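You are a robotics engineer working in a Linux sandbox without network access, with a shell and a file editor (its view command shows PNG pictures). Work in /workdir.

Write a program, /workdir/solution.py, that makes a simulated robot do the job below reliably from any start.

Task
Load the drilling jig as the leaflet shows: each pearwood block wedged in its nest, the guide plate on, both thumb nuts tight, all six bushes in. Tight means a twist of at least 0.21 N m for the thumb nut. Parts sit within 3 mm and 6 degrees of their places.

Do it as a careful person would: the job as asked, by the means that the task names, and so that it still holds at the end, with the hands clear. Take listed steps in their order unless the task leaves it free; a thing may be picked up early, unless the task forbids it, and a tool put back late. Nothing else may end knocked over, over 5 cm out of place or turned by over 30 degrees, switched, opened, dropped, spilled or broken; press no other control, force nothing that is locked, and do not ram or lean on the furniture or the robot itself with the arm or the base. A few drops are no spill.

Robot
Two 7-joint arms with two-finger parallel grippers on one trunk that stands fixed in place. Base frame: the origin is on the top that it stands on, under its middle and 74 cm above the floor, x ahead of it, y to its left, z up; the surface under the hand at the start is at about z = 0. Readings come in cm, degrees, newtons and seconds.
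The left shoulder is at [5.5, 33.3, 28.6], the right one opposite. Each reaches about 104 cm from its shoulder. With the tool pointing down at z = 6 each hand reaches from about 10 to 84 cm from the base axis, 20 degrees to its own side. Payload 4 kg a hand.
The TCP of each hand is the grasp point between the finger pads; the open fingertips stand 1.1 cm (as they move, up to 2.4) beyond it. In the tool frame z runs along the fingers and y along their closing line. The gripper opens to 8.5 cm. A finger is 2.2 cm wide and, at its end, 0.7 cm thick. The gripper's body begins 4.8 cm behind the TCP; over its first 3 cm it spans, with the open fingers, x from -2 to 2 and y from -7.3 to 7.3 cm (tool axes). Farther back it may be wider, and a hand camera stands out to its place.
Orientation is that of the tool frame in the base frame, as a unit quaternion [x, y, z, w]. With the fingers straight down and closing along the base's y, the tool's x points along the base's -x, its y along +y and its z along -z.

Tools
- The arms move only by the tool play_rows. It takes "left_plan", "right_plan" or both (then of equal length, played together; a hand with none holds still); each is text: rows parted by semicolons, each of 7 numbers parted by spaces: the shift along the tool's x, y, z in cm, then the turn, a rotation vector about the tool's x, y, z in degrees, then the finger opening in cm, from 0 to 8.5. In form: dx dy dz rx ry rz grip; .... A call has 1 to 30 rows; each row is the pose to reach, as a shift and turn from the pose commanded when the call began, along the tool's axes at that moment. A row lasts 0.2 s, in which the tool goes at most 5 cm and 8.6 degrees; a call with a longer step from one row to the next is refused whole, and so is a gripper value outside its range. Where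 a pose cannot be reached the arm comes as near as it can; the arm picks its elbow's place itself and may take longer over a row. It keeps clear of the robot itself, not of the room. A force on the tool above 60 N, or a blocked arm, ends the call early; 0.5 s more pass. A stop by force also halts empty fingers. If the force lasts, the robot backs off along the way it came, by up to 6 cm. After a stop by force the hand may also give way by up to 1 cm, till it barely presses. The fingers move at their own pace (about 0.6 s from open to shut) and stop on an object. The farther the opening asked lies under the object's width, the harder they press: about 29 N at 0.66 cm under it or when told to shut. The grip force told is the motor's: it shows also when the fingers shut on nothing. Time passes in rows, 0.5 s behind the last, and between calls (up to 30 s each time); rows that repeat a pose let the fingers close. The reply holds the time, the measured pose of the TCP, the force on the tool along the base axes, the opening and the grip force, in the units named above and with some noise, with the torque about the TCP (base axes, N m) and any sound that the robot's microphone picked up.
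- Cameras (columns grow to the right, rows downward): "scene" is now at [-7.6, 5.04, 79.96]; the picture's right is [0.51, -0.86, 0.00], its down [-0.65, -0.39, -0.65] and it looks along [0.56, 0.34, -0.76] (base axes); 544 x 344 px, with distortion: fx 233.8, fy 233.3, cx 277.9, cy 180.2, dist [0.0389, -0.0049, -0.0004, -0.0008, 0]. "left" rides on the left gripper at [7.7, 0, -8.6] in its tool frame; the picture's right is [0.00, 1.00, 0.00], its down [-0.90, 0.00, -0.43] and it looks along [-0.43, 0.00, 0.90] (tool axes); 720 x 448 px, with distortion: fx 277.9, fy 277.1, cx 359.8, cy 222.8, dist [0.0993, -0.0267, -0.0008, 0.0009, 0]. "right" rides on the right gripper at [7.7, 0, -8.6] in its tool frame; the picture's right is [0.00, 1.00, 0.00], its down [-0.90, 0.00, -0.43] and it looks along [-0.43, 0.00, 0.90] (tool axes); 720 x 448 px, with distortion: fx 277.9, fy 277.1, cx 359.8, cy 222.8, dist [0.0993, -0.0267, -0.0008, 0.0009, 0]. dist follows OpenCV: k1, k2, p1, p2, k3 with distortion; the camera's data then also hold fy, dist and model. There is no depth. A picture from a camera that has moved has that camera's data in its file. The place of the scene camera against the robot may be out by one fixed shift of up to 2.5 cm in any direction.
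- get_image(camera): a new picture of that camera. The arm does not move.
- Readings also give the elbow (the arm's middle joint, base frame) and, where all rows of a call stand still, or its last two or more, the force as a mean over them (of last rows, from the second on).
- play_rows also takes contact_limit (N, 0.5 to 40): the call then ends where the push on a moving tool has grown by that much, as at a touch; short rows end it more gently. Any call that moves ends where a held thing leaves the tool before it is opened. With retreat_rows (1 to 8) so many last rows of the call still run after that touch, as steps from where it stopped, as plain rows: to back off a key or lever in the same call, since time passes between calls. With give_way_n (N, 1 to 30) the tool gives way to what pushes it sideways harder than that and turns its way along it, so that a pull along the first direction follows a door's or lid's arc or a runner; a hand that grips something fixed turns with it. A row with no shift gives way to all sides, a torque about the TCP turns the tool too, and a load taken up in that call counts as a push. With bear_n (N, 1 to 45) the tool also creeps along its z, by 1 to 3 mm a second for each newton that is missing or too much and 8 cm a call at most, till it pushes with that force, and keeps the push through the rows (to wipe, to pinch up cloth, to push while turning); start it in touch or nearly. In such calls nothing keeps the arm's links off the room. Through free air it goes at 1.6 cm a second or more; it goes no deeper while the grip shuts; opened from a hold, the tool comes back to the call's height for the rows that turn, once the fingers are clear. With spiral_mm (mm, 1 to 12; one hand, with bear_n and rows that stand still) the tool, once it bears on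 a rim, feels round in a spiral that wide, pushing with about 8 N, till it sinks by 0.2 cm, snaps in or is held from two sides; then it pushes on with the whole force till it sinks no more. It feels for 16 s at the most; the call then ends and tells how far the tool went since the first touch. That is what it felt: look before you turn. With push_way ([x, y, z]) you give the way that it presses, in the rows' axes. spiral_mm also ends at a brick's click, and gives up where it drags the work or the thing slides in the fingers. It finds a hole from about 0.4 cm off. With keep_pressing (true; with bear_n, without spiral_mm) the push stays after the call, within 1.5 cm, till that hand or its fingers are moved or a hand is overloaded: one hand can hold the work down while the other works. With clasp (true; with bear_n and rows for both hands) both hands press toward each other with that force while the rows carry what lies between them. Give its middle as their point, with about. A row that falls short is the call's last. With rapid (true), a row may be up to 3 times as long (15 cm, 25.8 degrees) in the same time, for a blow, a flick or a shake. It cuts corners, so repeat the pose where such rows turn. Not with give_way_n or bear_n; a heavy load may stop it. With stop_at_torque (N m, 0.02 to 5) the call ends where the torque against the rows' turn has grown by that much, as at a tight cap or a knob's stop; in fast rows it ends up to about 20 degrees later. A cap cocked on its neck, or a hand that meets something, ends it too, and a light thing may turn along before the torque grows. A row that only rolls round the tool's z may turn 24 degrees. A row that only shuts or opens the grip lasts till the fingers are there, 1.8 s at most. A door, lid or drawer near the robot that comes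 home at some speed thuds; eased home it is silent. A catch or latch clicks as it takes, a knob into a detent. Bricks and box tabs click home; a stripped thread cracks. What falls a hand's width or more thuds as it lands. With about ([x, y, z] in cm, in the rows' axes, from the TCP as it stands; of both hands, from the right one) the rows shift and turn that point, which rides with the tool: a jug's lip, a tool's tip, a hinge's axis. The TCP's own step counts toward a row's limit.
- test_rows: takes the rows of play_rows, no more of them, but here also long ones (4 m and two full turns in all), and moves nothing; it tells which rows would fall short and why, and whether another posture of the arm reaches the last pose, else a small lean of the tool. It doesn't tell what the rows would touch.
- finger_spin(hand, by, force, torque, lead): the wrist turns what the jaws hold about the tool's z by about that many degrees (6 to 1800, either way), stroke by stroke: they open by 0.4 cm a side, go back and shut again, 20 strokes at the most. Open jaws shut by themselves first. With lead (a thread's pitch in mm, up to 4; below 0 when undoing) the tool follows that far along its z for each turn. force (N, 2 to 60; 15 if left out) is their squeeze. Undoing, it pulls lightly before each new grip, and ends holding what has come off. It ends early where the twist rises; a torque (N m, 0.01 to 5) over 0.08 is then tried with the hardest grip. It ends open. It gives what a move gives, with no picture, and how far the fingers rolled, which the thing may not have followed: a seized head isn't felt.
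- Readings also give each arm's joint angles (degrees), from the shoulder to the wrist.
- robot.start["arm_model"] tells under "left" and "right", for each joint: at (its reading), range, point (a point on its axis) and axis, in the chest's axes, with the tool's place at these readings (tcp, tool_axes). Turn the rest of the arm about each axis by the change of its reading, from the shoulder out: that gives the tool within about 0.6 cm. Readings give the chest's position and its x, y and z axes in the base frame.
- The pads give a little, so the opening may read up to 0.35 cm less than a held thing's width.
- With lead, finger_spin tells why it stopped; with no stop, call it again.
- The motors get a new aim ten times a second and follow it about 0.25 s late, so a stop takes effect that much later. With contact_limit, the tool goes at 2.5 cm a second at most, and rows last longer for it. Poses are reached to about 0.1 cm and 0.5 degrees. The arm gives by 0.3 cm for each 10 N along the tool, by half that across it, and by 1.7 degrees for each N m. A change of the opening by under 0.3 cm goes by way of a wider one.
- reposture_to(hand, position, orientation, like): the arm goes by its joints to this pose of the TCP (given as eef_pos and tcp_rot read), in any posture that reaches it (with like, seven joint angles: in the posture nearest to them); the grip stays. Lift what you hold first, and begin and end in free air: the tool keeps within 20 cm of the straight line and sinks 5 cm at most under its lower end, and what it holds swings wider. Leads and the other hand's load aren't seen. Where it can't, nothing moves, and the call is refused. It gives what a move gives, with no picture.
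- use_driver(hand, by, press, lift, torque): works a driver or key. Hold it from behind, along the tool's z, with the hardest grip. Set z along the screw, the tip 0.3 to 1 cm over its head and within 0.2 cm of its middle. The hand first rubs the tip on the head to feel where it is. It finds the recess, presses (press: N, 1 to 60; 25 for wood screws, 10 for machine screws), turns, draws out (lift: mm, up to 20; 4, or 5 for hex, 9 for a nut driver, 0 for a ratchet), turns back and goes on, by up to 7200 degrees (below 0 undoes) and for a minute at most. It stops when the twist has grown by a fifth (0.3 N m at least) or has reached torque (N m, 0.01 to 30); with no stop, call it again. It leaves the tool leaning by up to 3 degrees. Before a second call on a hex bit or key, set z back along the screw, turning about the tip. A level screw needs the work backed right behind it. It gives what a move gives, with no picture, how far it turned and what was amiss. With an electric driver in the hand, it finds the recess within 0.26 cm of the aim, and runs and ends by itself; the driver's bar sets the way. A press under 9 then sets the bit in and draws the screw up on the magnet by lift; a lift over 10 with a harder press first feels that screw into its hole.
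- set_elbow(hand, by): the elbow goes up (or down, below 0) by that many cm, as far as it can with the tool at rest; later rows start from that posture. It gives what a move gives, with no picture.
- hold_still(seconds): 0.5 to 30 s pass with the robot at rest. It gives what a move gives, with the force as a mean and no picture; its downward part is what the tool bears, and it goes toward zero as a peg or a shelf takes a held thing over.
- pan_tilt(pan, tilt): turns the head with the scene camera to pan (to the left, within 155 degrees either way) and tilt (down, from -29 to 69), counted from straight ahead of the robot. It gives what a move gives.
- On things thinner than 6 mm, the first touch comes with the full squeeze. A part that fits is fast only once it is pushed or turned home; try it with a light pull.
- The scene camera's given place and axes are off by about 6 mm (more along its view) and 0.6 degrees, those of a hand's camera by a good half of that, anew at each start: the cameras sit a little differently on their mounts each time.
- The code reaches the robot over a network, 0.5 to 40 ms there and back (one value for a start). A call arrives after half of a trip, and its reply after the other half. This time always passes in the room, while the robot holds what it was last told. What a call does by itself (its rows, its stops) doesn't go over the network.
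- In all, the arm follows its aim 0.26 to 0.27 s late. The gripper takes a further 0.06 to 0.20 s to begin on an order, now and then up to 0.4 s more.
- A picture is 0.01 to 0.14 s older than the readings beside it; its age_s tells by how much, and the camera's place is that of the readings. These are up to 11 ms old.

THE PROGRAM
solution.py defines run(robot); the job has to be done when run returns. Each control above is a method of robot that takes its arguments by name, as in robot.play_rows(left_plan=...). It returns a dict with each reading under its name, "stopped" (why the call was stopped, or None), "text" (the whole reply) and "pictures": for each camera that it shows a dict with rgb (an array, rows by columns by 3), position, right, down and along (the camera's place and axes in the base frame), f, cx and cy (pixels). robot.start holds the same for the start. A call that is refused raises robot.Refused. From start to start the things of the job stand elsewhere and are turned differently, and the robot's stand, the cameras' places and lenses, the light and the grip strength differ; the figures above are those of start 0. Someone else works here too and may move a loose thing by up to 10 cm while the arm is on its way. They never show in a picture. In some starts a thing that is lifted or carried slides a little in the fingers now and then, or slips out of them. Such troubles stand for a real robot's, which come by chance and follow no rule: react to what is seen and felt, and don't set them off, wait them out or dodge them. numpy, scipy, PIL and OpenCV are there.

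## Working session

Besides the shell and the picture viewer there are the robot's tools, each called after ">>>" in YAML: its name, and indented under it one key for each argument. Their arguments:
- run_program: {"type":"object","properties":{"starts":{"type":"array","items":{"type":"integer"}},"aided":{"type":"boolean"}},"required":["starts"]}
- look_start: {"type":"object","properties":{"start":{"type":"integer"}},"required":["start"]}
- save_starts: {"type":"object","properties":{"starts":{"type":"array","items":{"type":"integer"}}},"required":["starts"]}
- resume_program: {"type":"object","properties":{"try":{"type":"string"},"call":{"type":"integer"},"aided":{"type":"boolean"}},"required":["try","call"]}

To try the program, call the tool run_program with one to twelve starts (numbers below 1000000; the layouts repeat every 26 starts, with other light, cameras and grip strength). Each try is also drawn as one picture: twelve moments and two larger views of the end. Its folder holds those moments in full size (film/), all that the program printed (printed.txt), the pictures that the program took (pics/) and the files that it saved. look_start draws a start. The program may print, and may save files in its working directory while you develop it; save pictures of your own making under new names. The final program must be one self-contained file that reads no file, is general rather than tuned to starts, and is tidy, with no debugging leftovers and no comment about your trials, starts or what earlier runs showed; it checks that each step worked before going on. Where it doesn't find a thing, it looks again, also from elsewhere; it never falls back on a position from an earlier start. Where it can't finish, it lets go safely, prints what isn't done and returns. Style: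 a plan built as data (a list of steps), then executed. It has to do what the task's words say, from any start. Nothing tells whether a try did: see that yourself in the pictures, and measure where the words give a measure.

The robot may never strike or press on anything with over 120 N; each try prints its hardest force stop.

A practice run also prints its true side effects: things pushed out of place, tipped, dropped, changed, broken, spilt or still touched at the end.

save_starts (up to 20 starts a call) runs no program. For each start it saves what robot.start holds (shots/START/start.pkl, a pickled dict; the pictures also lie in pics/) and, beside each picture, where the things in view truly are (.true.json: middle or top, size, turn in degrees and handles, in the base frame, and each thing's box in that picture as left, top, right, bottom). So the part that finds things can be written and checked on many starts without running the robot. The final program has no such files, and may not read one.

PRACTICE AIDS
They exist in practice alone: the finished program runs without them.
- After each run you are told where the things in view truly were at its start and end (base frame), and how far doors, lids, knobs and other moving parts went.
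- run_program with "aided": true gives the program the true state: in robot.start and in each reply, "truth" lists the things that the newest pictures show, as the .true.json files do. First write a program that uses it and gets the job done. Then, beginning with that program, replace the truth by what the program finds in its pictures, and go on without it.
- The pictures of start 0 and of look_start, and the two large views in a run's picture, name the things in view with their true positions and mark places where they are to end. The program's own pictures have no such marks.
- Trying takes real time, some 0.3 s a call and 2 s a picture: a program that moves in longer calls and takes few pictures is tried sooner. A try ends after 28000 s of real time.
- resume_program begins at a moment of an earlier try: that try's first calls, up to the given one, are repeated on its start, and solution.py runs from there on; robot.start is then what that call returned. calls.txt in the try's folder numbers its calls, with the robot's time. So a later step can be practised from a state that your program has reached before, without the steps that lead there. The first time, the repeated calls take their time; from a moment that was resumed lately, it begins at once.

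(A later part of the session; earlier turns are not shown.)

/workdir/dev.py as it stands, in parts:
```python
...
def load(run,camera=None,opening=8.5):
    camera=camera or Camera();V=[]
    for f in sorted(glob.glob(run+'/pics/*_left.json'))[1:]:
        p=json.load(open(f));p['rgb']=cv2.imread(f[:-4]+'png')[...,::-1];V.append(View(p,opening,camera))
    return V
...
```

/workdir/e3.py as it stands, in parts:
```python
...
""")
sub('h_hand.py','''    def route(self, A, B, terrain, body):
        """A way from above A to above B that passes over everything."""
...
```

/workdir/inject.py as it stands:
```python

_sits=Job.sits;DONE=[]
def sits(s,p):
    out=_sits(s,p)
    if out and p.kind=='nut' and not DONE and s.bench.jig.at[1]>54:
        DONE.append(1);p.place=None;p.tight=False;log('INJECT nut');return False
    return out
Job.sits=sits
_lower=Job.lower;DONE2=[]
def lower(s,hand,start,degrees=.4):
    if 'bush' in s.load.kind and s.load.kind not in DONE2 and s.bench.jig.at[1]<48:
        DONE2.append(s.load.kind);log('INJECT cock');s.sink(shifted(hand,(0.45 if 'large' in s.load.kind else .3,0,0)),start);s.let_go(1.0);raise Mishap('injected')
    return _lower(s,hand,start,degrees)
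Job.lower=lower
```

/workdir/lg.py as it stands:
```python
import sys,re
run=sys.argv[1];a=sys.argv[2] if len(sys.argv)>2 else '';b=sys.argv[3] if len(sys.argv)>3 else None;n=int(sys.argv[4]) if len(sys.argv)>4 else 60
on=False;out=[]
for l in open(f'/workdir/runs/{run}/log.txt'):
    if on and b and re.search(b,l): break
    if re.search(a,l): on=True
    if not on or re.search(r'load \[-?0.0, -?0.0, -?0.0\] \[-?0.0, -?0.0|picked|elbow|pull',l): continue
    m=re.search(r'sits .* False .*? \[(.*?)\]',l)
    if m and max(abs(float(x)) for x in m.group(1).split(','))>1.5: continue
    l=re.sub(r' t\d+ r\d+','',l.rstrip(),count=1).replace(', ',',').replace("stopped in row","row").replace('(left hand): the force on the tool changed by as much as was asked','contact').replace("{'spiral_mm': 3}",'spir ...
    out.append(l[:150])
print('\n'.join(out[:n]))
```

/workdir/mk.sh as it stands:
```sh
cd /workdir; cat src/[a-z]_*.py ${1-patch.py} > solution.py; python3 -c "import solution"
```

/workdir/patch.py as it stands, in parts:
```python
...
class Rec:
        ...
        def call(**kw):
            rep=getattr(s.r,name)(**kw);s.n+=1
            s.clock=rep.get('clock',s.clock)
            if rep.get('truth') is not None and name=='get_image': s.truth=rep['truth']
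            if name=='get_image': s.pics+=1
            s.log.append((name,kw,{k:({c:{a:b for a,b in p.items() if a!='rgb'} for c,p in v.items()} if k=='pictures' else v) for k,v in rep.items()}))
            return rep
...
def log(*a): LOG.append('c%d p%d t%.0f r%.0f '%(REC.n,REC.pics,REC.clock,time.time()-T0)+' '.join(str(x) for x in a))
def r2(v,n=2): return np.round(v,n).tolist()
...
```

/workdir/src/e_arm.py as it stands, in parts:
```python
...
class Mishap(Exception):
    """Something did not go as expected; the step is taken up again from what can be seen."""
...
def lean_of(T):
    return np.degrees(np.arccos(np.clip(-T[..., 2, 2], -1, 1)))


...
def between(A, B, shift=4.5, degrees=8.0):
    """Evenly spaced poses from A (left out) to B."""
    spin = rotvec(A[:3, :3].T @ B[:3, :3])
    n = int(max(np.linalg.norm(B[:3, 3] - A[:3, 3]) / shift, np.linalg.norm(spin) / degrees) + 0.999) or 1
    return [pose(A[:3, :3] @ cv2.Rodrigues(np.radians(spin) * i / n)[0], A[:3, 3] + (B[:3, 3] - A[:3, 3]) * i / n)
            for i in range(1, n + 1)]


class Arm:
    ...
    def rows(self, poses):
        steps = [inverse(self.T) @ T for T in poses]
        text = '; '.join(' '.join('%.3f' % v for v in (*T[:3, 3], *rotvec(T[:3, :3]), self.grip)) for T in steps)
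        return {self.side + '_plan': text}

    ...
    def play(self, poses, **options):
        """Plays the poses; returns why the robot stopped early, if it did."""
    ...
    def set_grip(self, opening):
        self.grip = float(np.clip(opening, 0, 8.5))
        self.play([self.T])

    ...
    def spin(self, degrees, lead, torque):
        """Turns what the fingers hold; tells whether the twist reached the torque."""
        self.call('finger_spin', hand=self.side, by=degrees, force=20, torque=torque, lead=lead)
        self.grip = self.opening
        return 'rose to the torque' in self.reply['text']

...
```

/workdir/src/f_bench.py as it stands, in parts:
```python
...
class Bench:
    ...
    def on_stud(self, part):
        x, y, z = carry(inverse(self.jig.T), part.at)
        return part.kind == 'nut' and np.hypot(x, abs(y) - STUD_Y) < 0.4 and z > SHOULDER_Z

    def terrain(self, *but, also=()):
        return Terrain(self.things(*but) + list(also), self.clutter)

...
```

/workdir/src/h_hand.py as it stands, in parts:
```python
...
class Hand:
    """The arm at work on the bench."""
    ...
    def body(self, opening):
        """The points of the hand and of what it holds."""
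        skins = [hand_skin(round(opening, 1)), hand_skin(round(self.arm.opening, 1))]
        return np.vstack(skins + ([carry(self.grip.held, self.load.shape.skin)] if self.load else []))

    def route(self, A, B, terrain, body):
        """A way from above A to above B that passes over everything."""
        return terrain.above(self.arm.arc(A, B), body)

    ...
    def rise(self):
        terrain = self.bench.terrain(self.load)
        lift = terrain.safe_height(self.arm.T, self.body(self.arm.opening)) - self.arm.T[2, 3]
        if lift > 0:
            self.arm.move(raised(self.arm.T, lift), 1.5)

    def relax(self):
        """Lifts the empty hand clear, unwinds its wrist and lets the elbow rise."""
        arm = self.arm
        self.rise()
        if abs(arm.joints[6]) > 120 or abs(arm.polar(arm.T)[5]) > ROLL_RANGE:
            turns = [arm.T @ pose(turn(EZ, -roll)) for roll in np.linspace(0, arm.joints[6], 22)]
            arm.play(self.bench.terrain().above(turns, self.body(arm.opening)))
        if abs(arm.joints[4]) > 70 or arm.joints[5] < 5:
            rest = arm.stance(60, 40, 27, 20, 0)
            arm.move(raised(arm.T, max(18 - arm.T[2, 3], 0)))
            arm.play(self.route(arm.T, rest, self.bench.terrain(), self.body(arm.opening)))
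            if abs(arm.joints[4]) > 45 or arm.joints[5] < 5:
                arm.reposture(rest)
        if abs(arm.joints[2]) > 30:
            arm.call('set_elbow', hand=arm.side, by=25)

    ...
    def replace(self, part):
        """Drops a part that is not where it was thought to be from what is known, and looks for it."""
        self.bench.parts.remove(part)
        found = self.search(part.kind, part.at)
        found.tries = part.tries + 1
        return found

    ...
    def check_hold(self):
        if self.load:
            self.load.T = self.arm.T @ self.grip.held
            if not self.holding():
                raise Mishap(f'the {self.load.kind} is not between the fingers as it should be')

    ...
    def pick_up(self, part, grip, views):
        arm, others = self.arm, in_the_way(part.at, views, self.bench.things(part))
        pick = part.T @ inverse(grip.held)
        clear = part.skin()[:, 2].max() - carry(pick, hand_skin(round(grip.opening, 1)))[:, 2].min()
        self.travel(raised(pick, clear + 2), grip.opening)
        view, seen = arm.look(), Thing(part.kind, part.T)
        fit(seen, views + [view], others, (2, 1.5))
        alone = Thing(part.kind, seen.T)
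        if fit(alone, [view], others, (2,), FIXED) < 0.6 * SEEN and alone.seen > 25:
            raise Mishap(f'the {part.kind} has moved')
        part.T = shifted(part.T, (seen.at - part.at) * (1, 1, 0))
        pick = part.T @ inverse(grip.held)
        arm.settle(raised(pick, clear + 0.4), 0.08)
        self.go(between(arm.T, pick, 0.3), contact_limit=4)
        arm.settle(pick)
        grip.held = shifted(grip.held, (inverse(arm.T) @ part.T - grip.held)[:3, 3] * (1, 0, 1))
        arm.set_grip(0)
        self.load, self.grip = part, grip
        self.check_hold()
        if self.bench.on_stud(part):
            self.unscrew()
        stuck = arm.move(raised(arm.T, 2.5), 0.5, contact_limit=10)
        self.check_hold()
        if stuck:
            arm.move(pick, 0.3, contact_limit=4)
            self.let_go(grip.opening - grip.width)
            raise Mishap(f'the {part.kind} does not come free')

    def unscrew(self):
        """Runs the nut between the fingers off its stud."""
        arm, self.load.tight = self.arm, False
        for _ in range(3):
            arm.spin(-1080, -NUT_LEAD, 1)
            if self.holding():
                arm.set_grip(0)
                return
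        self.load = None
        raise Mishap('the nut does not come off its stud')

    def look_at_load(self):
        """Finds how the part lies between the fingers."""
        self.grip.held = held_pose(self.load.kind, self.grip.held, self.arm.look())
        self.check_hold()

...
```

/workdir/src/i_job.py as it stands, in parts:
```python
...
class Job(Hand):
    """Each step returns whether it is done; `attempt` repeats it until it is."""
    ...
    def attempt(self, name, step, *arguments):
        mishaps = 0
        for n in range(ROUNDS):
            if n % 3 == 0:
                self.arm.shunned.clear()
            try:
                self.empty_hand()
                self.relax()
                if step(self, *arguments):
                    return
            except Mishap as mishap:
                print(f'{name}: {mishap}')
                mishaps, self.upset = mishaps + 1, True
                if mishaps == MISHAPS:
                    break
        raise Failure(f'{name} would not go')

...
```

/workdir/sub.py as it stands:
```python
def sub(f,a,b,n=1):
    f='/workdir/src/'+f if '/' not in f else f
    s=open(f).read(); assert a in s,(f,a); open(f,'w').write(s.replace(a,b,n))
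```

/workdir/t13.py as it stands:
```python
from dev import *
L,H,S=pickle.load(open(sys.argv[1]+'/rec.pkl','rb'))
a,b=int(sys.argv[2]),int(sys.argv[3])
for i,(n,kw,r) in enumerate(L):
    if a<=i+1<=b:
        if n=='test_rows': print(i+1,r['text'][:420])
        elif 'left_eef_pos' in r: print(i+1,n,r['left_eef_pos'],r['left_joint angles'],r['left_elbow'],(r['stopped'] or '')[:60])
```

```bash
cd /workdir; python3 t13.py runs/016_start0 722 748 | cut -c1-200; python3 t13.py runs/016_start0 606 619 | cut -c1-200;  python3 - <<'E'
import pickle
L,H,S=pickle.load(open('runs/016_start0/rec.pkl','rb'))
for i in (615,616,723,724,725): print(i+1,L[i][2]['text'][-330:].replace('\n',' | '),L[i][2]['left_opening'],L[i][2]['left_gripper_force'],L[i][2]['stopped'],[ (k,v) for k,v in L[i][2].items() if 'hear' in k or 'sound' in k])
E
```

```text
722 play_rows [33.81, 69.97, 9.7] [-46.9, 35.0, 9.2, 100.7, -7.1, 44.7, -0.6] [22.34, 50.99, 63.08] 
723 play_rows [33.79, 69.97, 9.7] [-46.9, 35.0, 9.2, 100.7, -7.1, 44.7, -0.6] [22.34, 50.99, 63.08] 
724 finger_spin [33.77, 70.01, 10.06] [-16.1, 49.0, 63.8, 101.4, -49.9, 63.5, -162.2] [36.52, 42.8, 55.56] 
725 finger_spin [33.77, 70.03, 10.32] [-15.3, 49.0, 64.7, 101.5, -50.0, 63.6, -162.5] [36.93, 42.31, 55.82] 
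726 finger_spin [33.81, 69.86, 11.07] [-14.0, 48.2, 65.9, 101.9, -49.4, 63.5, -163.0] [36.42, 41.36, 56.25] it has come off its thread and is still held
727 play_rows [33.8, 69.86, 11.07] [-14.0, 48.2, 65.9, 101.9, -49.4, 63.5, -163.0] [36.42, 41.36, 56.25] 
728 play_rows [33.81, 69.92, 13.7] [-13.0, 46.1, 67.9, 100.3, -46.7, 66.3, -164.9] [35.62, 40.7, 57.39] 
729 play_rows [33.62, 69.89, 13.26] [-14.1, 87.2, 119.0, 100.6, -81.5, 117.5, -175.3] [46.33, 44.96, 30.28] 
731 play_rows [33.54, 69.84, 13.35] [-14.0, 87.0, 119.1, 100.8, -81.3, 117.5, -175.1] [46.14, 44.7, 30.47] 
733 play_rows [33.46, 69.76, 13.34] [-14.0, 87.1, 119.1, 100.9, -81.2, 117.5, -175.4] [46.14, 44.7, 30.47] 
735 play_rows [33.38, 69.74, 13.32] [-14.0, 87.1, 119.1, 101.1, -81.1, 117.4, -175.2] [46.14, 44.7, 30.47] 
737 play_rows [33.23, 69.77, 13.29] [-14.1, 87.1, 119.0, 101.3, -81.1, 117.4, -175.5] [46.37, 44.89, 30.18] 
739 play_rows [33.15, 69.72, 13.27] [-14.1, 87.1, 119.0, 101.5, -81.0, 117.3, -175.3] [46.37, 44.89, 30.18] 
741 play_rows [33.06, 69.66, 13.26] [-14.1, 87.1, 119.1, 101.7, -80.9, 117.3, -175.6] [46.37, 44.89, 30.18] 
743 play_rows [32.97, 69.62, 13.24] [-14.1, 87.1, 119.1, 101.8, -80.8, 117.3, -175.4] [46.37, 44.65, 29.92] 
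744 play_rows [32.92, 69.6, 10.95] [-14.2, 90.3, 118.5, 103.4, -83.6, 117.4, -175.3] [46.52, 44.82, 27.94] stopped in row 7 (left hand): the force on the tool changed 
745 play_rows [32.93, 69.59, 10.95] [-14.1, 90.3, 118.5, 103.4, -83.6, 117.4, -175.3] [46.52, 44.82, 27.94] 
746 play_rows [32.94, 69.61, 13.04] [-14.1, 87.2, 118.8, 102.1, -80.9, 117.1, -175.3] [46.57, 44.59, 30.25] 
747 play_rows [32.91, 69.61, 13.61] [-14.1, 86.6, 119.1, 101.7, -80.3, 117.2, -175.3] [46.14, 44.6, 30.61] 
748 play_rows [32.74, 69.58, 18.36] [-14.0, 80.2, 120.3, 98.6, -75.1, 117.4, -175.5] [45.81, 44.51, 35.28] 
606 play_rows [26.54, 28.83, 8.02] [-9.3, 24.5, -31.2, 137.5, 25.8, 34.1, -13.7] [22.92, 36.69, 67.03] 
607 play_rows [26.44, 28.77, 7.68] [-8.6, 25.2, -30.6, 137.8, 26.5, 33.4, -14.4] [23.16, 36.26, 66.72] 
609 play_rows [26.6, 28.78, 6.08] [-6.0, 28.0, -27.5, 138.5, 29.8, 29.9, -17.3] [25.38, 35.67, 65.82] 
610 play_rows [26.56, 28.89, 6.09] [-6.1, 27.9, -27.4, 138.7, 29.9, 29.8, -17.3] [25.02, 35.87, 66.12] 
611 play_rows [26.47, 28.83, 5.99] [-5.8, 28.0, -27.2, 138.8, 30.1, 29.5, -17.7] [25.4, 35.49, 65.88] 
612 play_rows [26.41, 28.77, 4.51] [-3.4, 30.5, -23.9, 140.0, 33.2, 25.4, -20.2] [27.1, 34.75, 65.03] 
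613 play_rows [26.6, 28.81, 4.4] [-3.5, 30.7, -23.8, 139.7, 33.4, 25.3, -20.1] [27.33, 34.76, 64.69] 
614 play_rows [26.48, 28.77, 4.52] [-4.8, 30.8, -25.8, 139.8, 35.0, 26.0, -22.2] [26.96, 35.37, 64.87] 
615 play_rows [26.52, 28.92, 4.5] [-5.1, 30.8, -25.7, 139.8, 35.1, 26.0, -21.8] [27.29, 35.67, 64.79] 
616 play_rows [26.49, 28.78, 4.49] [-4.7, 30.8, -25.7, 139.9, 35.0, 25.9, -22.1] [27.15, 35.14, 64.67] 
617 play_rows [26.49, 28.78, 4.49] [-4.7, 30.9, -25.7, 139.9, 35.0, 25.9, -22.1] [27.15, 35.14, 64.67] 
618 play_rows [26.52, 28.82, 8.01] [-11.2, 24.8, -33.2, 137.8, 27.0, 33.9, -14.6] [22.73, 36.75, 66.9] 
619 every row is in reach
616 _opening: 8.52 | right_gripper_force: 0.0 | right_joint angles: [27.8, -8.4, 23.8, 105.6, 3.3, 82.1, 175.3] | right_elbow: [1.1, -36.28, 70.44] | left joints allow a turn about the tool's z of: [260.0, -290.0] | chest position: [0.01, -0.0, 28.57] | chest axes: [[1.0, 0.0, 0.0], [0.0, 1.0, 0.0], [0.0, 0.0, 1.0]] | head pan, tilt: [31.0, 49.2] 4.0 0.0 None []
617 _opening: 8.52 | right_gripper_force: 0.0 | right_joint angles: [27.8, -8.4, 23.8, 105.6, 3.3, 82.1, 175.3] | right_elbow: [1.1, -36.28, 70.44] | left joints allow a turn about the tool's z of: [260.0, -290.0] | chest position: [0.01, -0.0, 28.57] | chest axes: [[1.0, 0.0, 0.0], [0.0, 1.0, 0.0], [0.0, 0.0, 1.0]] | head pan, tilt: [31.0, 49.2] 0.02 21.8 None []
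724 ue: [-0.01, 0.02, 0.03] | right_opening: 8.52 | right_gripper_force: 0.1 | right_joint angles: [27.7, -8.4, 23.8, 105.6, 3.3, 82.1, 175.3] | right_elbow: [0.97, -36.33, 70.05] | chest position: [0.01, -0.0, 28.57] | chest axes: [[1.0, 0.0, 0.0], [0.0, 1.0, 0.0], [0.0, 0.0, 1.0]] | head pan, tilt: [31.0, 49.2] | fingers rolled: -920.0 | strokes: 6 4.25 0.0 None []
725 que: [0.02, 0.02, 0.02] | right_opening: 8.52 | right_gripper_force: 0.1 | right_joint angles: [27.7, -8.4, 23.8, 105.6, 3.3, 82.1, 175.3] | right_elbow: [0.97, -36.33, 70.05] | chest position: [0.01, -0.0, 28.57] | chest axes: [[1.0, 0.0, 0.0], [0.0, 1.0, 0.0], [0.0, 0.0, 1.0]] | head pan, tilt: [31.0, 49.2] | fingers rolled: -720.0 | strokes: 5 4.04 0.0 None []
726 per_force: 0.1 | right_joint angles: [27.7, -8.4, 23.7, 105.6, 3.3, 82.1, 175.3] | right_elbow: [0.97, -36.33, 70.05] | chest position: [0.01, -0.0, 28.57] | chest axes: [[1.0, 0.0, 0.0], [0.0, 1.0, 0.0], [0.0, 0.0, 1.0]] | head pan, tilt: [31.0, 49.2] | fingers rolled: -720.0 | strokes: 5 | stopped: it has come off its thread and is still held 2.6 29.1 it has come off its thread and is still held []
```

```bash
cd /workdir; python3 lg.py 016_start19 '== wedge 4' '== guide' 30 | cut -c1-140; echo ...; python3 lg.py 016_start13 '== guide' '== thumb' 30| cut -c1-140; for s in 1 13 19; do echo -- $s; grep -E -A9 "INJECT" runs/016_start$s/log.txt | grep -E "INJECT|inspect|sits|search|aside" | cut -d' ' -f1,5- | cut -c1-120; grep -cE "unreachable" runs/016_start$s/log.txt;  grep -E "flipped|reposture" runs/016_start$s/log.txt; done
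```

```text
c450 p89 == wedge 4
c459 p91 inspect wedge 2 [31.37,66.25,0.63] 0.54 err [0.07,0.05,0.13] tilt 90/90
c461 p91 grip wedge lean 40>50 w 2.4 3.6 held [0.3,-0.0,2.42] to [29.5,69.5,2.0]
c477 p93 let go [0.02,-0.0,0.01]
c484 p93 == wedge 4
c490 p95 inspect wedge 2 [29.63,69.4,2.0] 0.58 err [0.03,0.1,0.0] tilt 0/0
c492 p95 grip wedge lean 0>0 w 2.4 3.6 held [0.9,0.0,3.22] to [30.4,37.6,3.2]
c513 p97 sink [-0.04,-0.07,0.0]
c516 p97 let go [-0.01,-0.1,-0.04]
c528 p99 sits wedge 4 True 0.68 133 [-0.0,-0.18,-0.01] t2 err [0.05,0.07,-0.01] tilt 2/0
c528 p99 == check
c546 p105 sits block 1 True 0.75 246 [-0.03,0.03,0.09] t1 err [0.0,0.09,0.04] tilt 91/90
c546 p105 sits block 2 True 0.75 276 [-0.04,0.01,0.06] t0 err [0.09,0.06,0.06] tilt 0/0
c546 p105 sits block 3 True 0.76 302 [-0.02,-0.0,0.08] t1 err [0.11,0.05,0.08] tilt 1/0
c546 p105 sits block 4 True 0.76 283 [-0.05,-0.02,0.05] t1 err [0.08,0.04,0.0] tilt 91/90
c546 p105 sits wedge 1 False 0.72 237 [-0.05,0.13,0.01] t6 err [0.11,0.09,0.01] tilt 6/4
c554 p107 sits wedge 1 True 0.68 142 [-0.07,0.19,0.11] t5 err [0.09,0.14,0.11] tilt 5/4
c554 p107 sits wedge 2 True 0.67 315 [-0.05,-0.02,0.06] t1 err [0.0,0.03,0.06] tilt 1/0
c554 p107 sits wedge 3 True 0.69 302 [-0.03,0.05,0.03] t1 err [0.03,0.1,0.03] tilt 1/0
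c554 p107 sits wedge 4 True 0.73 178 [0.01,-0.17,-0.0] t2 err [0.07,0.09,-0.0] tilt 2/0
...
c523 p107 == guide plate
c540 p111 inspect plate 4 [22.04,46.03,1.71] 0.74 err [-0.06,0.03,0.01] tilt 1/0
c542 p111 grip plate lean 10>10 w 3.8 5.0 held [0.0,0.0,1.97] to [33.7,46.1,6.5]
c552 p112   ! pick_up the plate is not between the fingers as it should be
c552 p112   ! install the plate is not between the fingers as it should be
c553 p112 search plate [21.98297861 45.97614936  4.20792368]
c584 p121 inspect plate 4 [22.02,45.97,1.71] 0.77 err [-0.08,0.07,0.01] tilt 1/0
c584 p121 found [22.02,45.97,1.71]
c585 p121 == guide plate
c601 p125 inspect plate 4 [22.03,45.96,1.72] 0.78 err [-0.07,0.06,0.02] tilt 1/0
c603 p125 grip plate lean 20>20 w 3.8 5.0 held [0.3,-0.0,1.41] to [33.7,46.1,6.5]
c627 p127 sink [0.05,0.02,0.66]
c628 p127   press 6 spiral [33.78,46.43,7.9] [-10.5,4.0,2.5]  []
c630 p127 let go [0.09,0.2,-0.07]
c645 p131 sits guide plate True 0.67 1176 [-0.06,0.01,0.08] t1 err [-0.07,0.06,0.13] tilt 1/0
-- 1
c631 INJECT cock
c652 inspect small bush 5 [32.75, 50.39, 7.85] 0.41 err [0.05, 0.09, 0.05] tilt 90/92
c652 sits small bush 1 False 0.41 219 [-1.14, -0.12, 0.8] t90 err [0.05, 0.09, 0.05] tilt 90/92
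c1138 INJECT cock
c1158 inspect large bush 5 [33.69, 54.64, 7.62] 0.47 err [0.09, 0.04, 0.02] tilt 24/23
c1158 sits large bush 1 False 0.47 496 [-0.21, 0.08, 0.57] t24 err [0.09, 0.04, 0.02] tilt 24/23
7
-- 13
c790 INJECT cock
c815 inspect small bush 5 [32.55, 50.13, 7.85] 0.34 err [-0.15, 0.13, 0.05] tilt 90/92
c815 sits small bush 1 False 0.34 246 [-1.14, -0.38, 0.8] t90 err [-0.15, 0.13, 0.05] tilt 90/92
c1206 INJECT cock
c1226 inspect large bush 5 [33.42, 54.59, 7.54] 0.39 err [-0.08, 0.09, -0.06] tilt 23/23
c1226 sits large bush 1 False 0.39 492 [-0.28, 0.03, 0.49] t23 err [-0.08, 0.09, -0.06] tilt 23/23
8
-- 19
c783 INJECT cock
c807 inspect small bush 5 [32.78, 51.06, 7.85] 0.46 err [-0.02, 0.06, 0.05] tilt 90/92
c807 sits small bush 1 False 0.46 264 [-1.03, 0.55, 0.8] t90 err [-0.02, 0.06, 0.05] tilt 90/92
c1225 INJECT cock
c1247 inspect large bush 5 [33.61, 54.62, 7.62] 0.48 err [0.01, 0.12, 0.02] tilt 23/23
c1247 sits large bush 1 False 0.48 474 [-0.2, 0.06, 0.57] t23 err [0.01, 0.12, 0.02] tilt 23/23
4
```

```bash
cd /workdir; for s in 0 1 13 19; do echo -- $s; grep -E "sits wedge|grip wedge" runs/016_start$s/log.txt | cut -d' ' -f1,5- | sed 's/, /,/g' | cut -c1-110 | head -14; done
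```

```text
-- 0
c86 grip wedge lean 22>40 w 2.4 3.6 held [-0.3,0.0,1.55] to [11.0,74.5,2.0]
c151 grip wedge lean 24>40 w 2.4 3.6 held [-0.3,0.0,1.7] to [12.5,82.0,2.0]
c379 grip wedge lean 0>0 w 2.4 3.6 held [0.9,0.0,3.22] to [30.4,64.5,3.2]
c413 sits wedge 1 True 0.74 135 [-0.02,0.16,0.04] t2 err [0.11,0.08,0.04] tilt 1/0
c421 grip wedge lean 0>0 w 1.0 2.2 held [0.0,0.0,3.42] to [30.4,59.2,5.1]
c447 sits wedge 2 True 0.69 169 [0.01,0.09,-0.01] t1 err [0.14,0.01,-0.01] tilt 1/0
c458 grip wedge lean 0>0 w 1.0 2.2 held [-0.0,0.0,3.42] to [30.4,52.8,5.1]
c491 sits wedge 3 True 0.71 166 [-0.03,-0.02,-0.05] t0 err [0.11,0.0,-0.05] tilt 0/0
c501 grip wedge lean 0>0 w 2.4 3.6 held [0.9,0.0,3.22] to [30.4,47.5,3.2]
c530 sits wedge 4 True 0.71 136 [-0.06,0.02,-0.06] t1 err [0.07,0.05,-0.06] tilt 0/0
c548 sits wedge 1 True 0.72 182 [-0.03,0.1,-0.06] t1 err [0.1,5.33,-1.96] tilt 0/0
c548 sits wedge 2 True 0.67 288 [-0.04,0.12,0.01] t1 err [0.09,0.04,0.01] tilt 1/0
c548 sits wedge 3 True 0.71 288 [-0.03,-0.01,0.04] t0 err [0.1,0.01,0.04] tilt 0/0
c548 sits wedge 4 True 0.7 264 [-0.02,-0.01,-0.05] t2 err [0.12,0.01,-0.05] tilt 2/0
-- 1
c258 grip wedge lean 0>0 w 2.4 3.6 held [0.9,0.0,3.22] to [30.4,54.6,3.2]
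c293 sits wedge 1 True 0.68 120 [-0.02,-0.02,0.06] t1 err [0.12,0.04,0.06] tilt 1/0
c303 grip wedge lean 0>0 w 1.0 2.2 held [0.0,0.0,3.42] to [30.4,49.3,5.1]
c335 sits wedge 2 True 0.65 172 [-0.01,-0.01,-0.05] t3 err [0.13,0.06,-0.05] tilt 3/0
c345 grip wedge lean 0>0 w 1.0 2.2 held [-0.0,0.0,3.42] to [30.4,42.9,5.1]
c375 sits wedge 3 True 0.69 152 [0.03,-0.04,0.02] t1 err [0.16,0.02,0.02] tilt 1/0
c384 grip wedge lean 40>50 w 1.0 2.2 held [0.9,0.0,1.92] to [26.5,69.5,2.0]
c415 grip wedge lean 0>0 w 2.4 3.6 held [0.9,-0.0,3.22] to [30.4,37.6,3.2]
c446 sits wedge 4 True 0.6 123 [0.0,-0.02,-0.01] t1 err [0.13,0.04,-0.01] tilt 1/0
c464 sits wedge 1 True 0.65 244 [-0.03,-0.05,-0.06] t2 err [0.11,0.02,-0.06] tilt 2/0
c464 sits wedge 2 True 0.68 283 [-0.02,-0.01,-0.02] t2 err [0.12,0.06,-0.02] tilt 2/0
c464 sits wedge 3 True 0.68 302 [-0.09,-0.03,-0.01] t2 err [0.04,0.03,-0.01] tilt 2/0
c464 sits wedge 4 True 0.66 168 [0.03,-0.02,-0.0] t1 err [0.15,0.04,-0.0] tilt 1/0
-- 13
c316 grip wedge lean 0>0 w 1.0 2.2 held [-0.0,0.0,3.12] to [25.5,70.5,2.0]
c341 grip wedge lean 0>0 w 2.4 3.6 held [-0.9,-0.0,3.22] to [30.2,54.6,3.2]
c374 sits wedge 1 True 0.6 106 [-0.0,0.09,0.04] t1 err [-0.06,0.05,0.04] tilt 0/0
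c385 grip wedge lean 0>0 w 1.0 2.2 held [0.0,-0.0,3.42] to [30.2,49.3,5.1]
c413 sits wedge 2 True 0.64 166 [-0.0,0.07,-0.08] t1 err [-0.06,0.03,-0.08] tilt 1/0
c422 grip wedge lean 3>0 w 1.0 2.2 held [0.0,-0.0,3.41] to [30.2,42.9,5.1]
c460 sits wedge 3 True 0.63 163 [-0.0,-0.1,-0.04] t1 err [-0.07,0.06,-0.04] tilt 1/0
c469 grip wedge lean 0>0 w 2.4 3.6 held [0.9,-0.0,3.22] to [30.2,37.6,3.2]
c505 sits wedge 4 True 0.61 106 [-0.02,0.09,-0.03] t3 err [-0.09,0.15,-0.03] tilt 2/0
c523 sits wedge 1 True 0.58 223 [-0.0,0.02,-0.08] t3 err [-0.06,-0.02,-0.08] tilt 3/0
c523 sits wedge 2 True 0.59 319 [-0.06,0.02,0.05] t2 err [-0.12,-0.02,0.05] tilt 2/0
c523 sits wedge 3 True 0.66 303 [-0.08,-0.07,0.02] t2 err [-0.14,0.09,0.02] tilt 2/0
c523 sits wedge 4 True 0.64 166 [-0.01,0.03,0.0] t2 err [-0.08,0.09,0.0] tilt 1/0
-- 19
c324 grip wedge lean 0>0 w 2.4 3.6 held [0.9,0.0,3.22] to [30.4,54.6,3.2]
c364 sits wedge 1 True 0.66 147 [-0.1,0.14,0.08] t4 err [0.06,0.1,0.08] tilt 4/4
c372 grip wedge lean 0>0 w 1.0 2.2 held [0.0,0.0,3.42] to [30.4,49.3,5.1]
c406 sits wedge 2 True 0.69 181 [-0.02,-0.01,-0.0] t1 err [0.04,0.04,-0.0] tilt 1/0
c415 grip wedge lean 0>0 w 1.0 2.2 held [0.0,0.0,3.42] to [30.4,42.9,5.1]
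c450 sits wedge 3 True 0.72 179 [0.0,0.04,0.04] t1 err [0.06,0.1,0.04] tilt 1/0
c461 grip wedge lean 40>50 w 2.4 3.6 held [0.3,-0.0,2.42] to [29.5,69.5,2.0]
c492 grip wedge lean 0>0 w 2.4 3.6 held [0.9,0.0,3.22] to [30.4,37.6,3.2]
c528 sits wedge 4 True 0.68 133 [-0.0,-0.18,-0.01] t2 err [0.05,0.07,-0.01] tilt 2/0
c546 sits wedge 1 False 0.72 237 [-0.05,0.13,0.01] t6 err [0.11,0.09,0.01] tilt 6/4
c554 sits wedge 1 True 0.68 142 [-0.07,0.19,0.11] t5 err [0.09,0.14,0.11] tilt 5/4
c554 sits wedge 2 True 0.67 315 [-0.05,-0.02,0.06] t1 err [0.0,0.03,0.06] tilt 1/0
c554 sits wedge 3 True 0.69 302 [-0.03,0.05,0.03] t1 err [0.03,0.1,0.03] tilt 1/0
c554 sits wedge 4 True 0.73 178 [0.01,-0.17,-0.0] t2 err [0.07,0.09,-0.0] tilt 2/0
```

```bash
cd /workdir; python3 - <<'E'
from sub import sub
sub('h_hand.py',"""    def relax(self):
        \"\"\"Lifts the empty hand clear, unwinds its wrist and lets the elbow rise.\"\"\"""","""    def relax(self):
        \"\"\"Lifts the hand clear, unwinds its wrist and lets the elbow rise.\"\"\"""")
sub('h_hand.py',"""        if self.bench.on_stud(part):
            self.unscrew()
""","""        screwed = self.bench.on_stud(part)
        if screwed:
            self.unscrew()
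""")
sub('h_hand.py',"""            raise Mishap(f'the {part.kind} does not come free')
""","""            raise Mishap(f'the {part.kind} does not come free')
        if screwed:
            self.relax()
""")
sub('h_hand.py',"""        for _ in range(3):
            arm.spin(-1080""","""        for _ in range(5):
            arm.spin(-1080""")
sub('h_hand.py',"""        self.rise()
        self.look_at_load()
        spots""","""        self.relax()
        self.look_at_load()
        spots""")
open('inject.py','w').write('''
import random
_travel=Hand.travel;DROPS=[];RNG=random.Random()
def travel(s,T,opening=None):
    if s.load and RNG.random()<(0.15 if s.load.kind!='plate' else .9 if DROPS.count('plate')<1 else .3) and len(DROPS)<7:
        arm=s.arm;DROPS.append(s.load.kind)
        path=s.route(arm.T,T,s.bench.terrain(s.load),s.body(arm.opening))
        k=RNG.randrange(1,len(path)) if len(path)>1 else 1
        arm.play(path[:k]);w=arm.opening
        a=arm.rows(between(arm.T,path[k-1]))['left_plan'];arm.grip=w+.7
        arm.call('play_rows',**arm.rows([arm.T,arm.T]+between(arm.T,path[min(k,len(path)-1)])[:1]));arm.set_grip(0)
        log('INJECT drop',s.load.kind,r2((arm.T@s.grip.held)[:3,3],1),'lean %.0f'%lean_of(arm.T));s.check_hold()
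    return _travel(s,T,opening)
Hand.travel=travel
MISHAPS=4
_att=Job.attempt
def att(s,name,*a):
    try: _att(s,name,*a)
    except Failure as f:
        print('FAILED',f);log('FAILED',f)
        if not any(w in name for w in('block','wedge','bush','nut')) or sum('FAILED' in l for l in LOG)>1: raise
Job.attempt=att
''')
E
sh mk.sh "patch.py inject.py"
```

```text
(no output)
```

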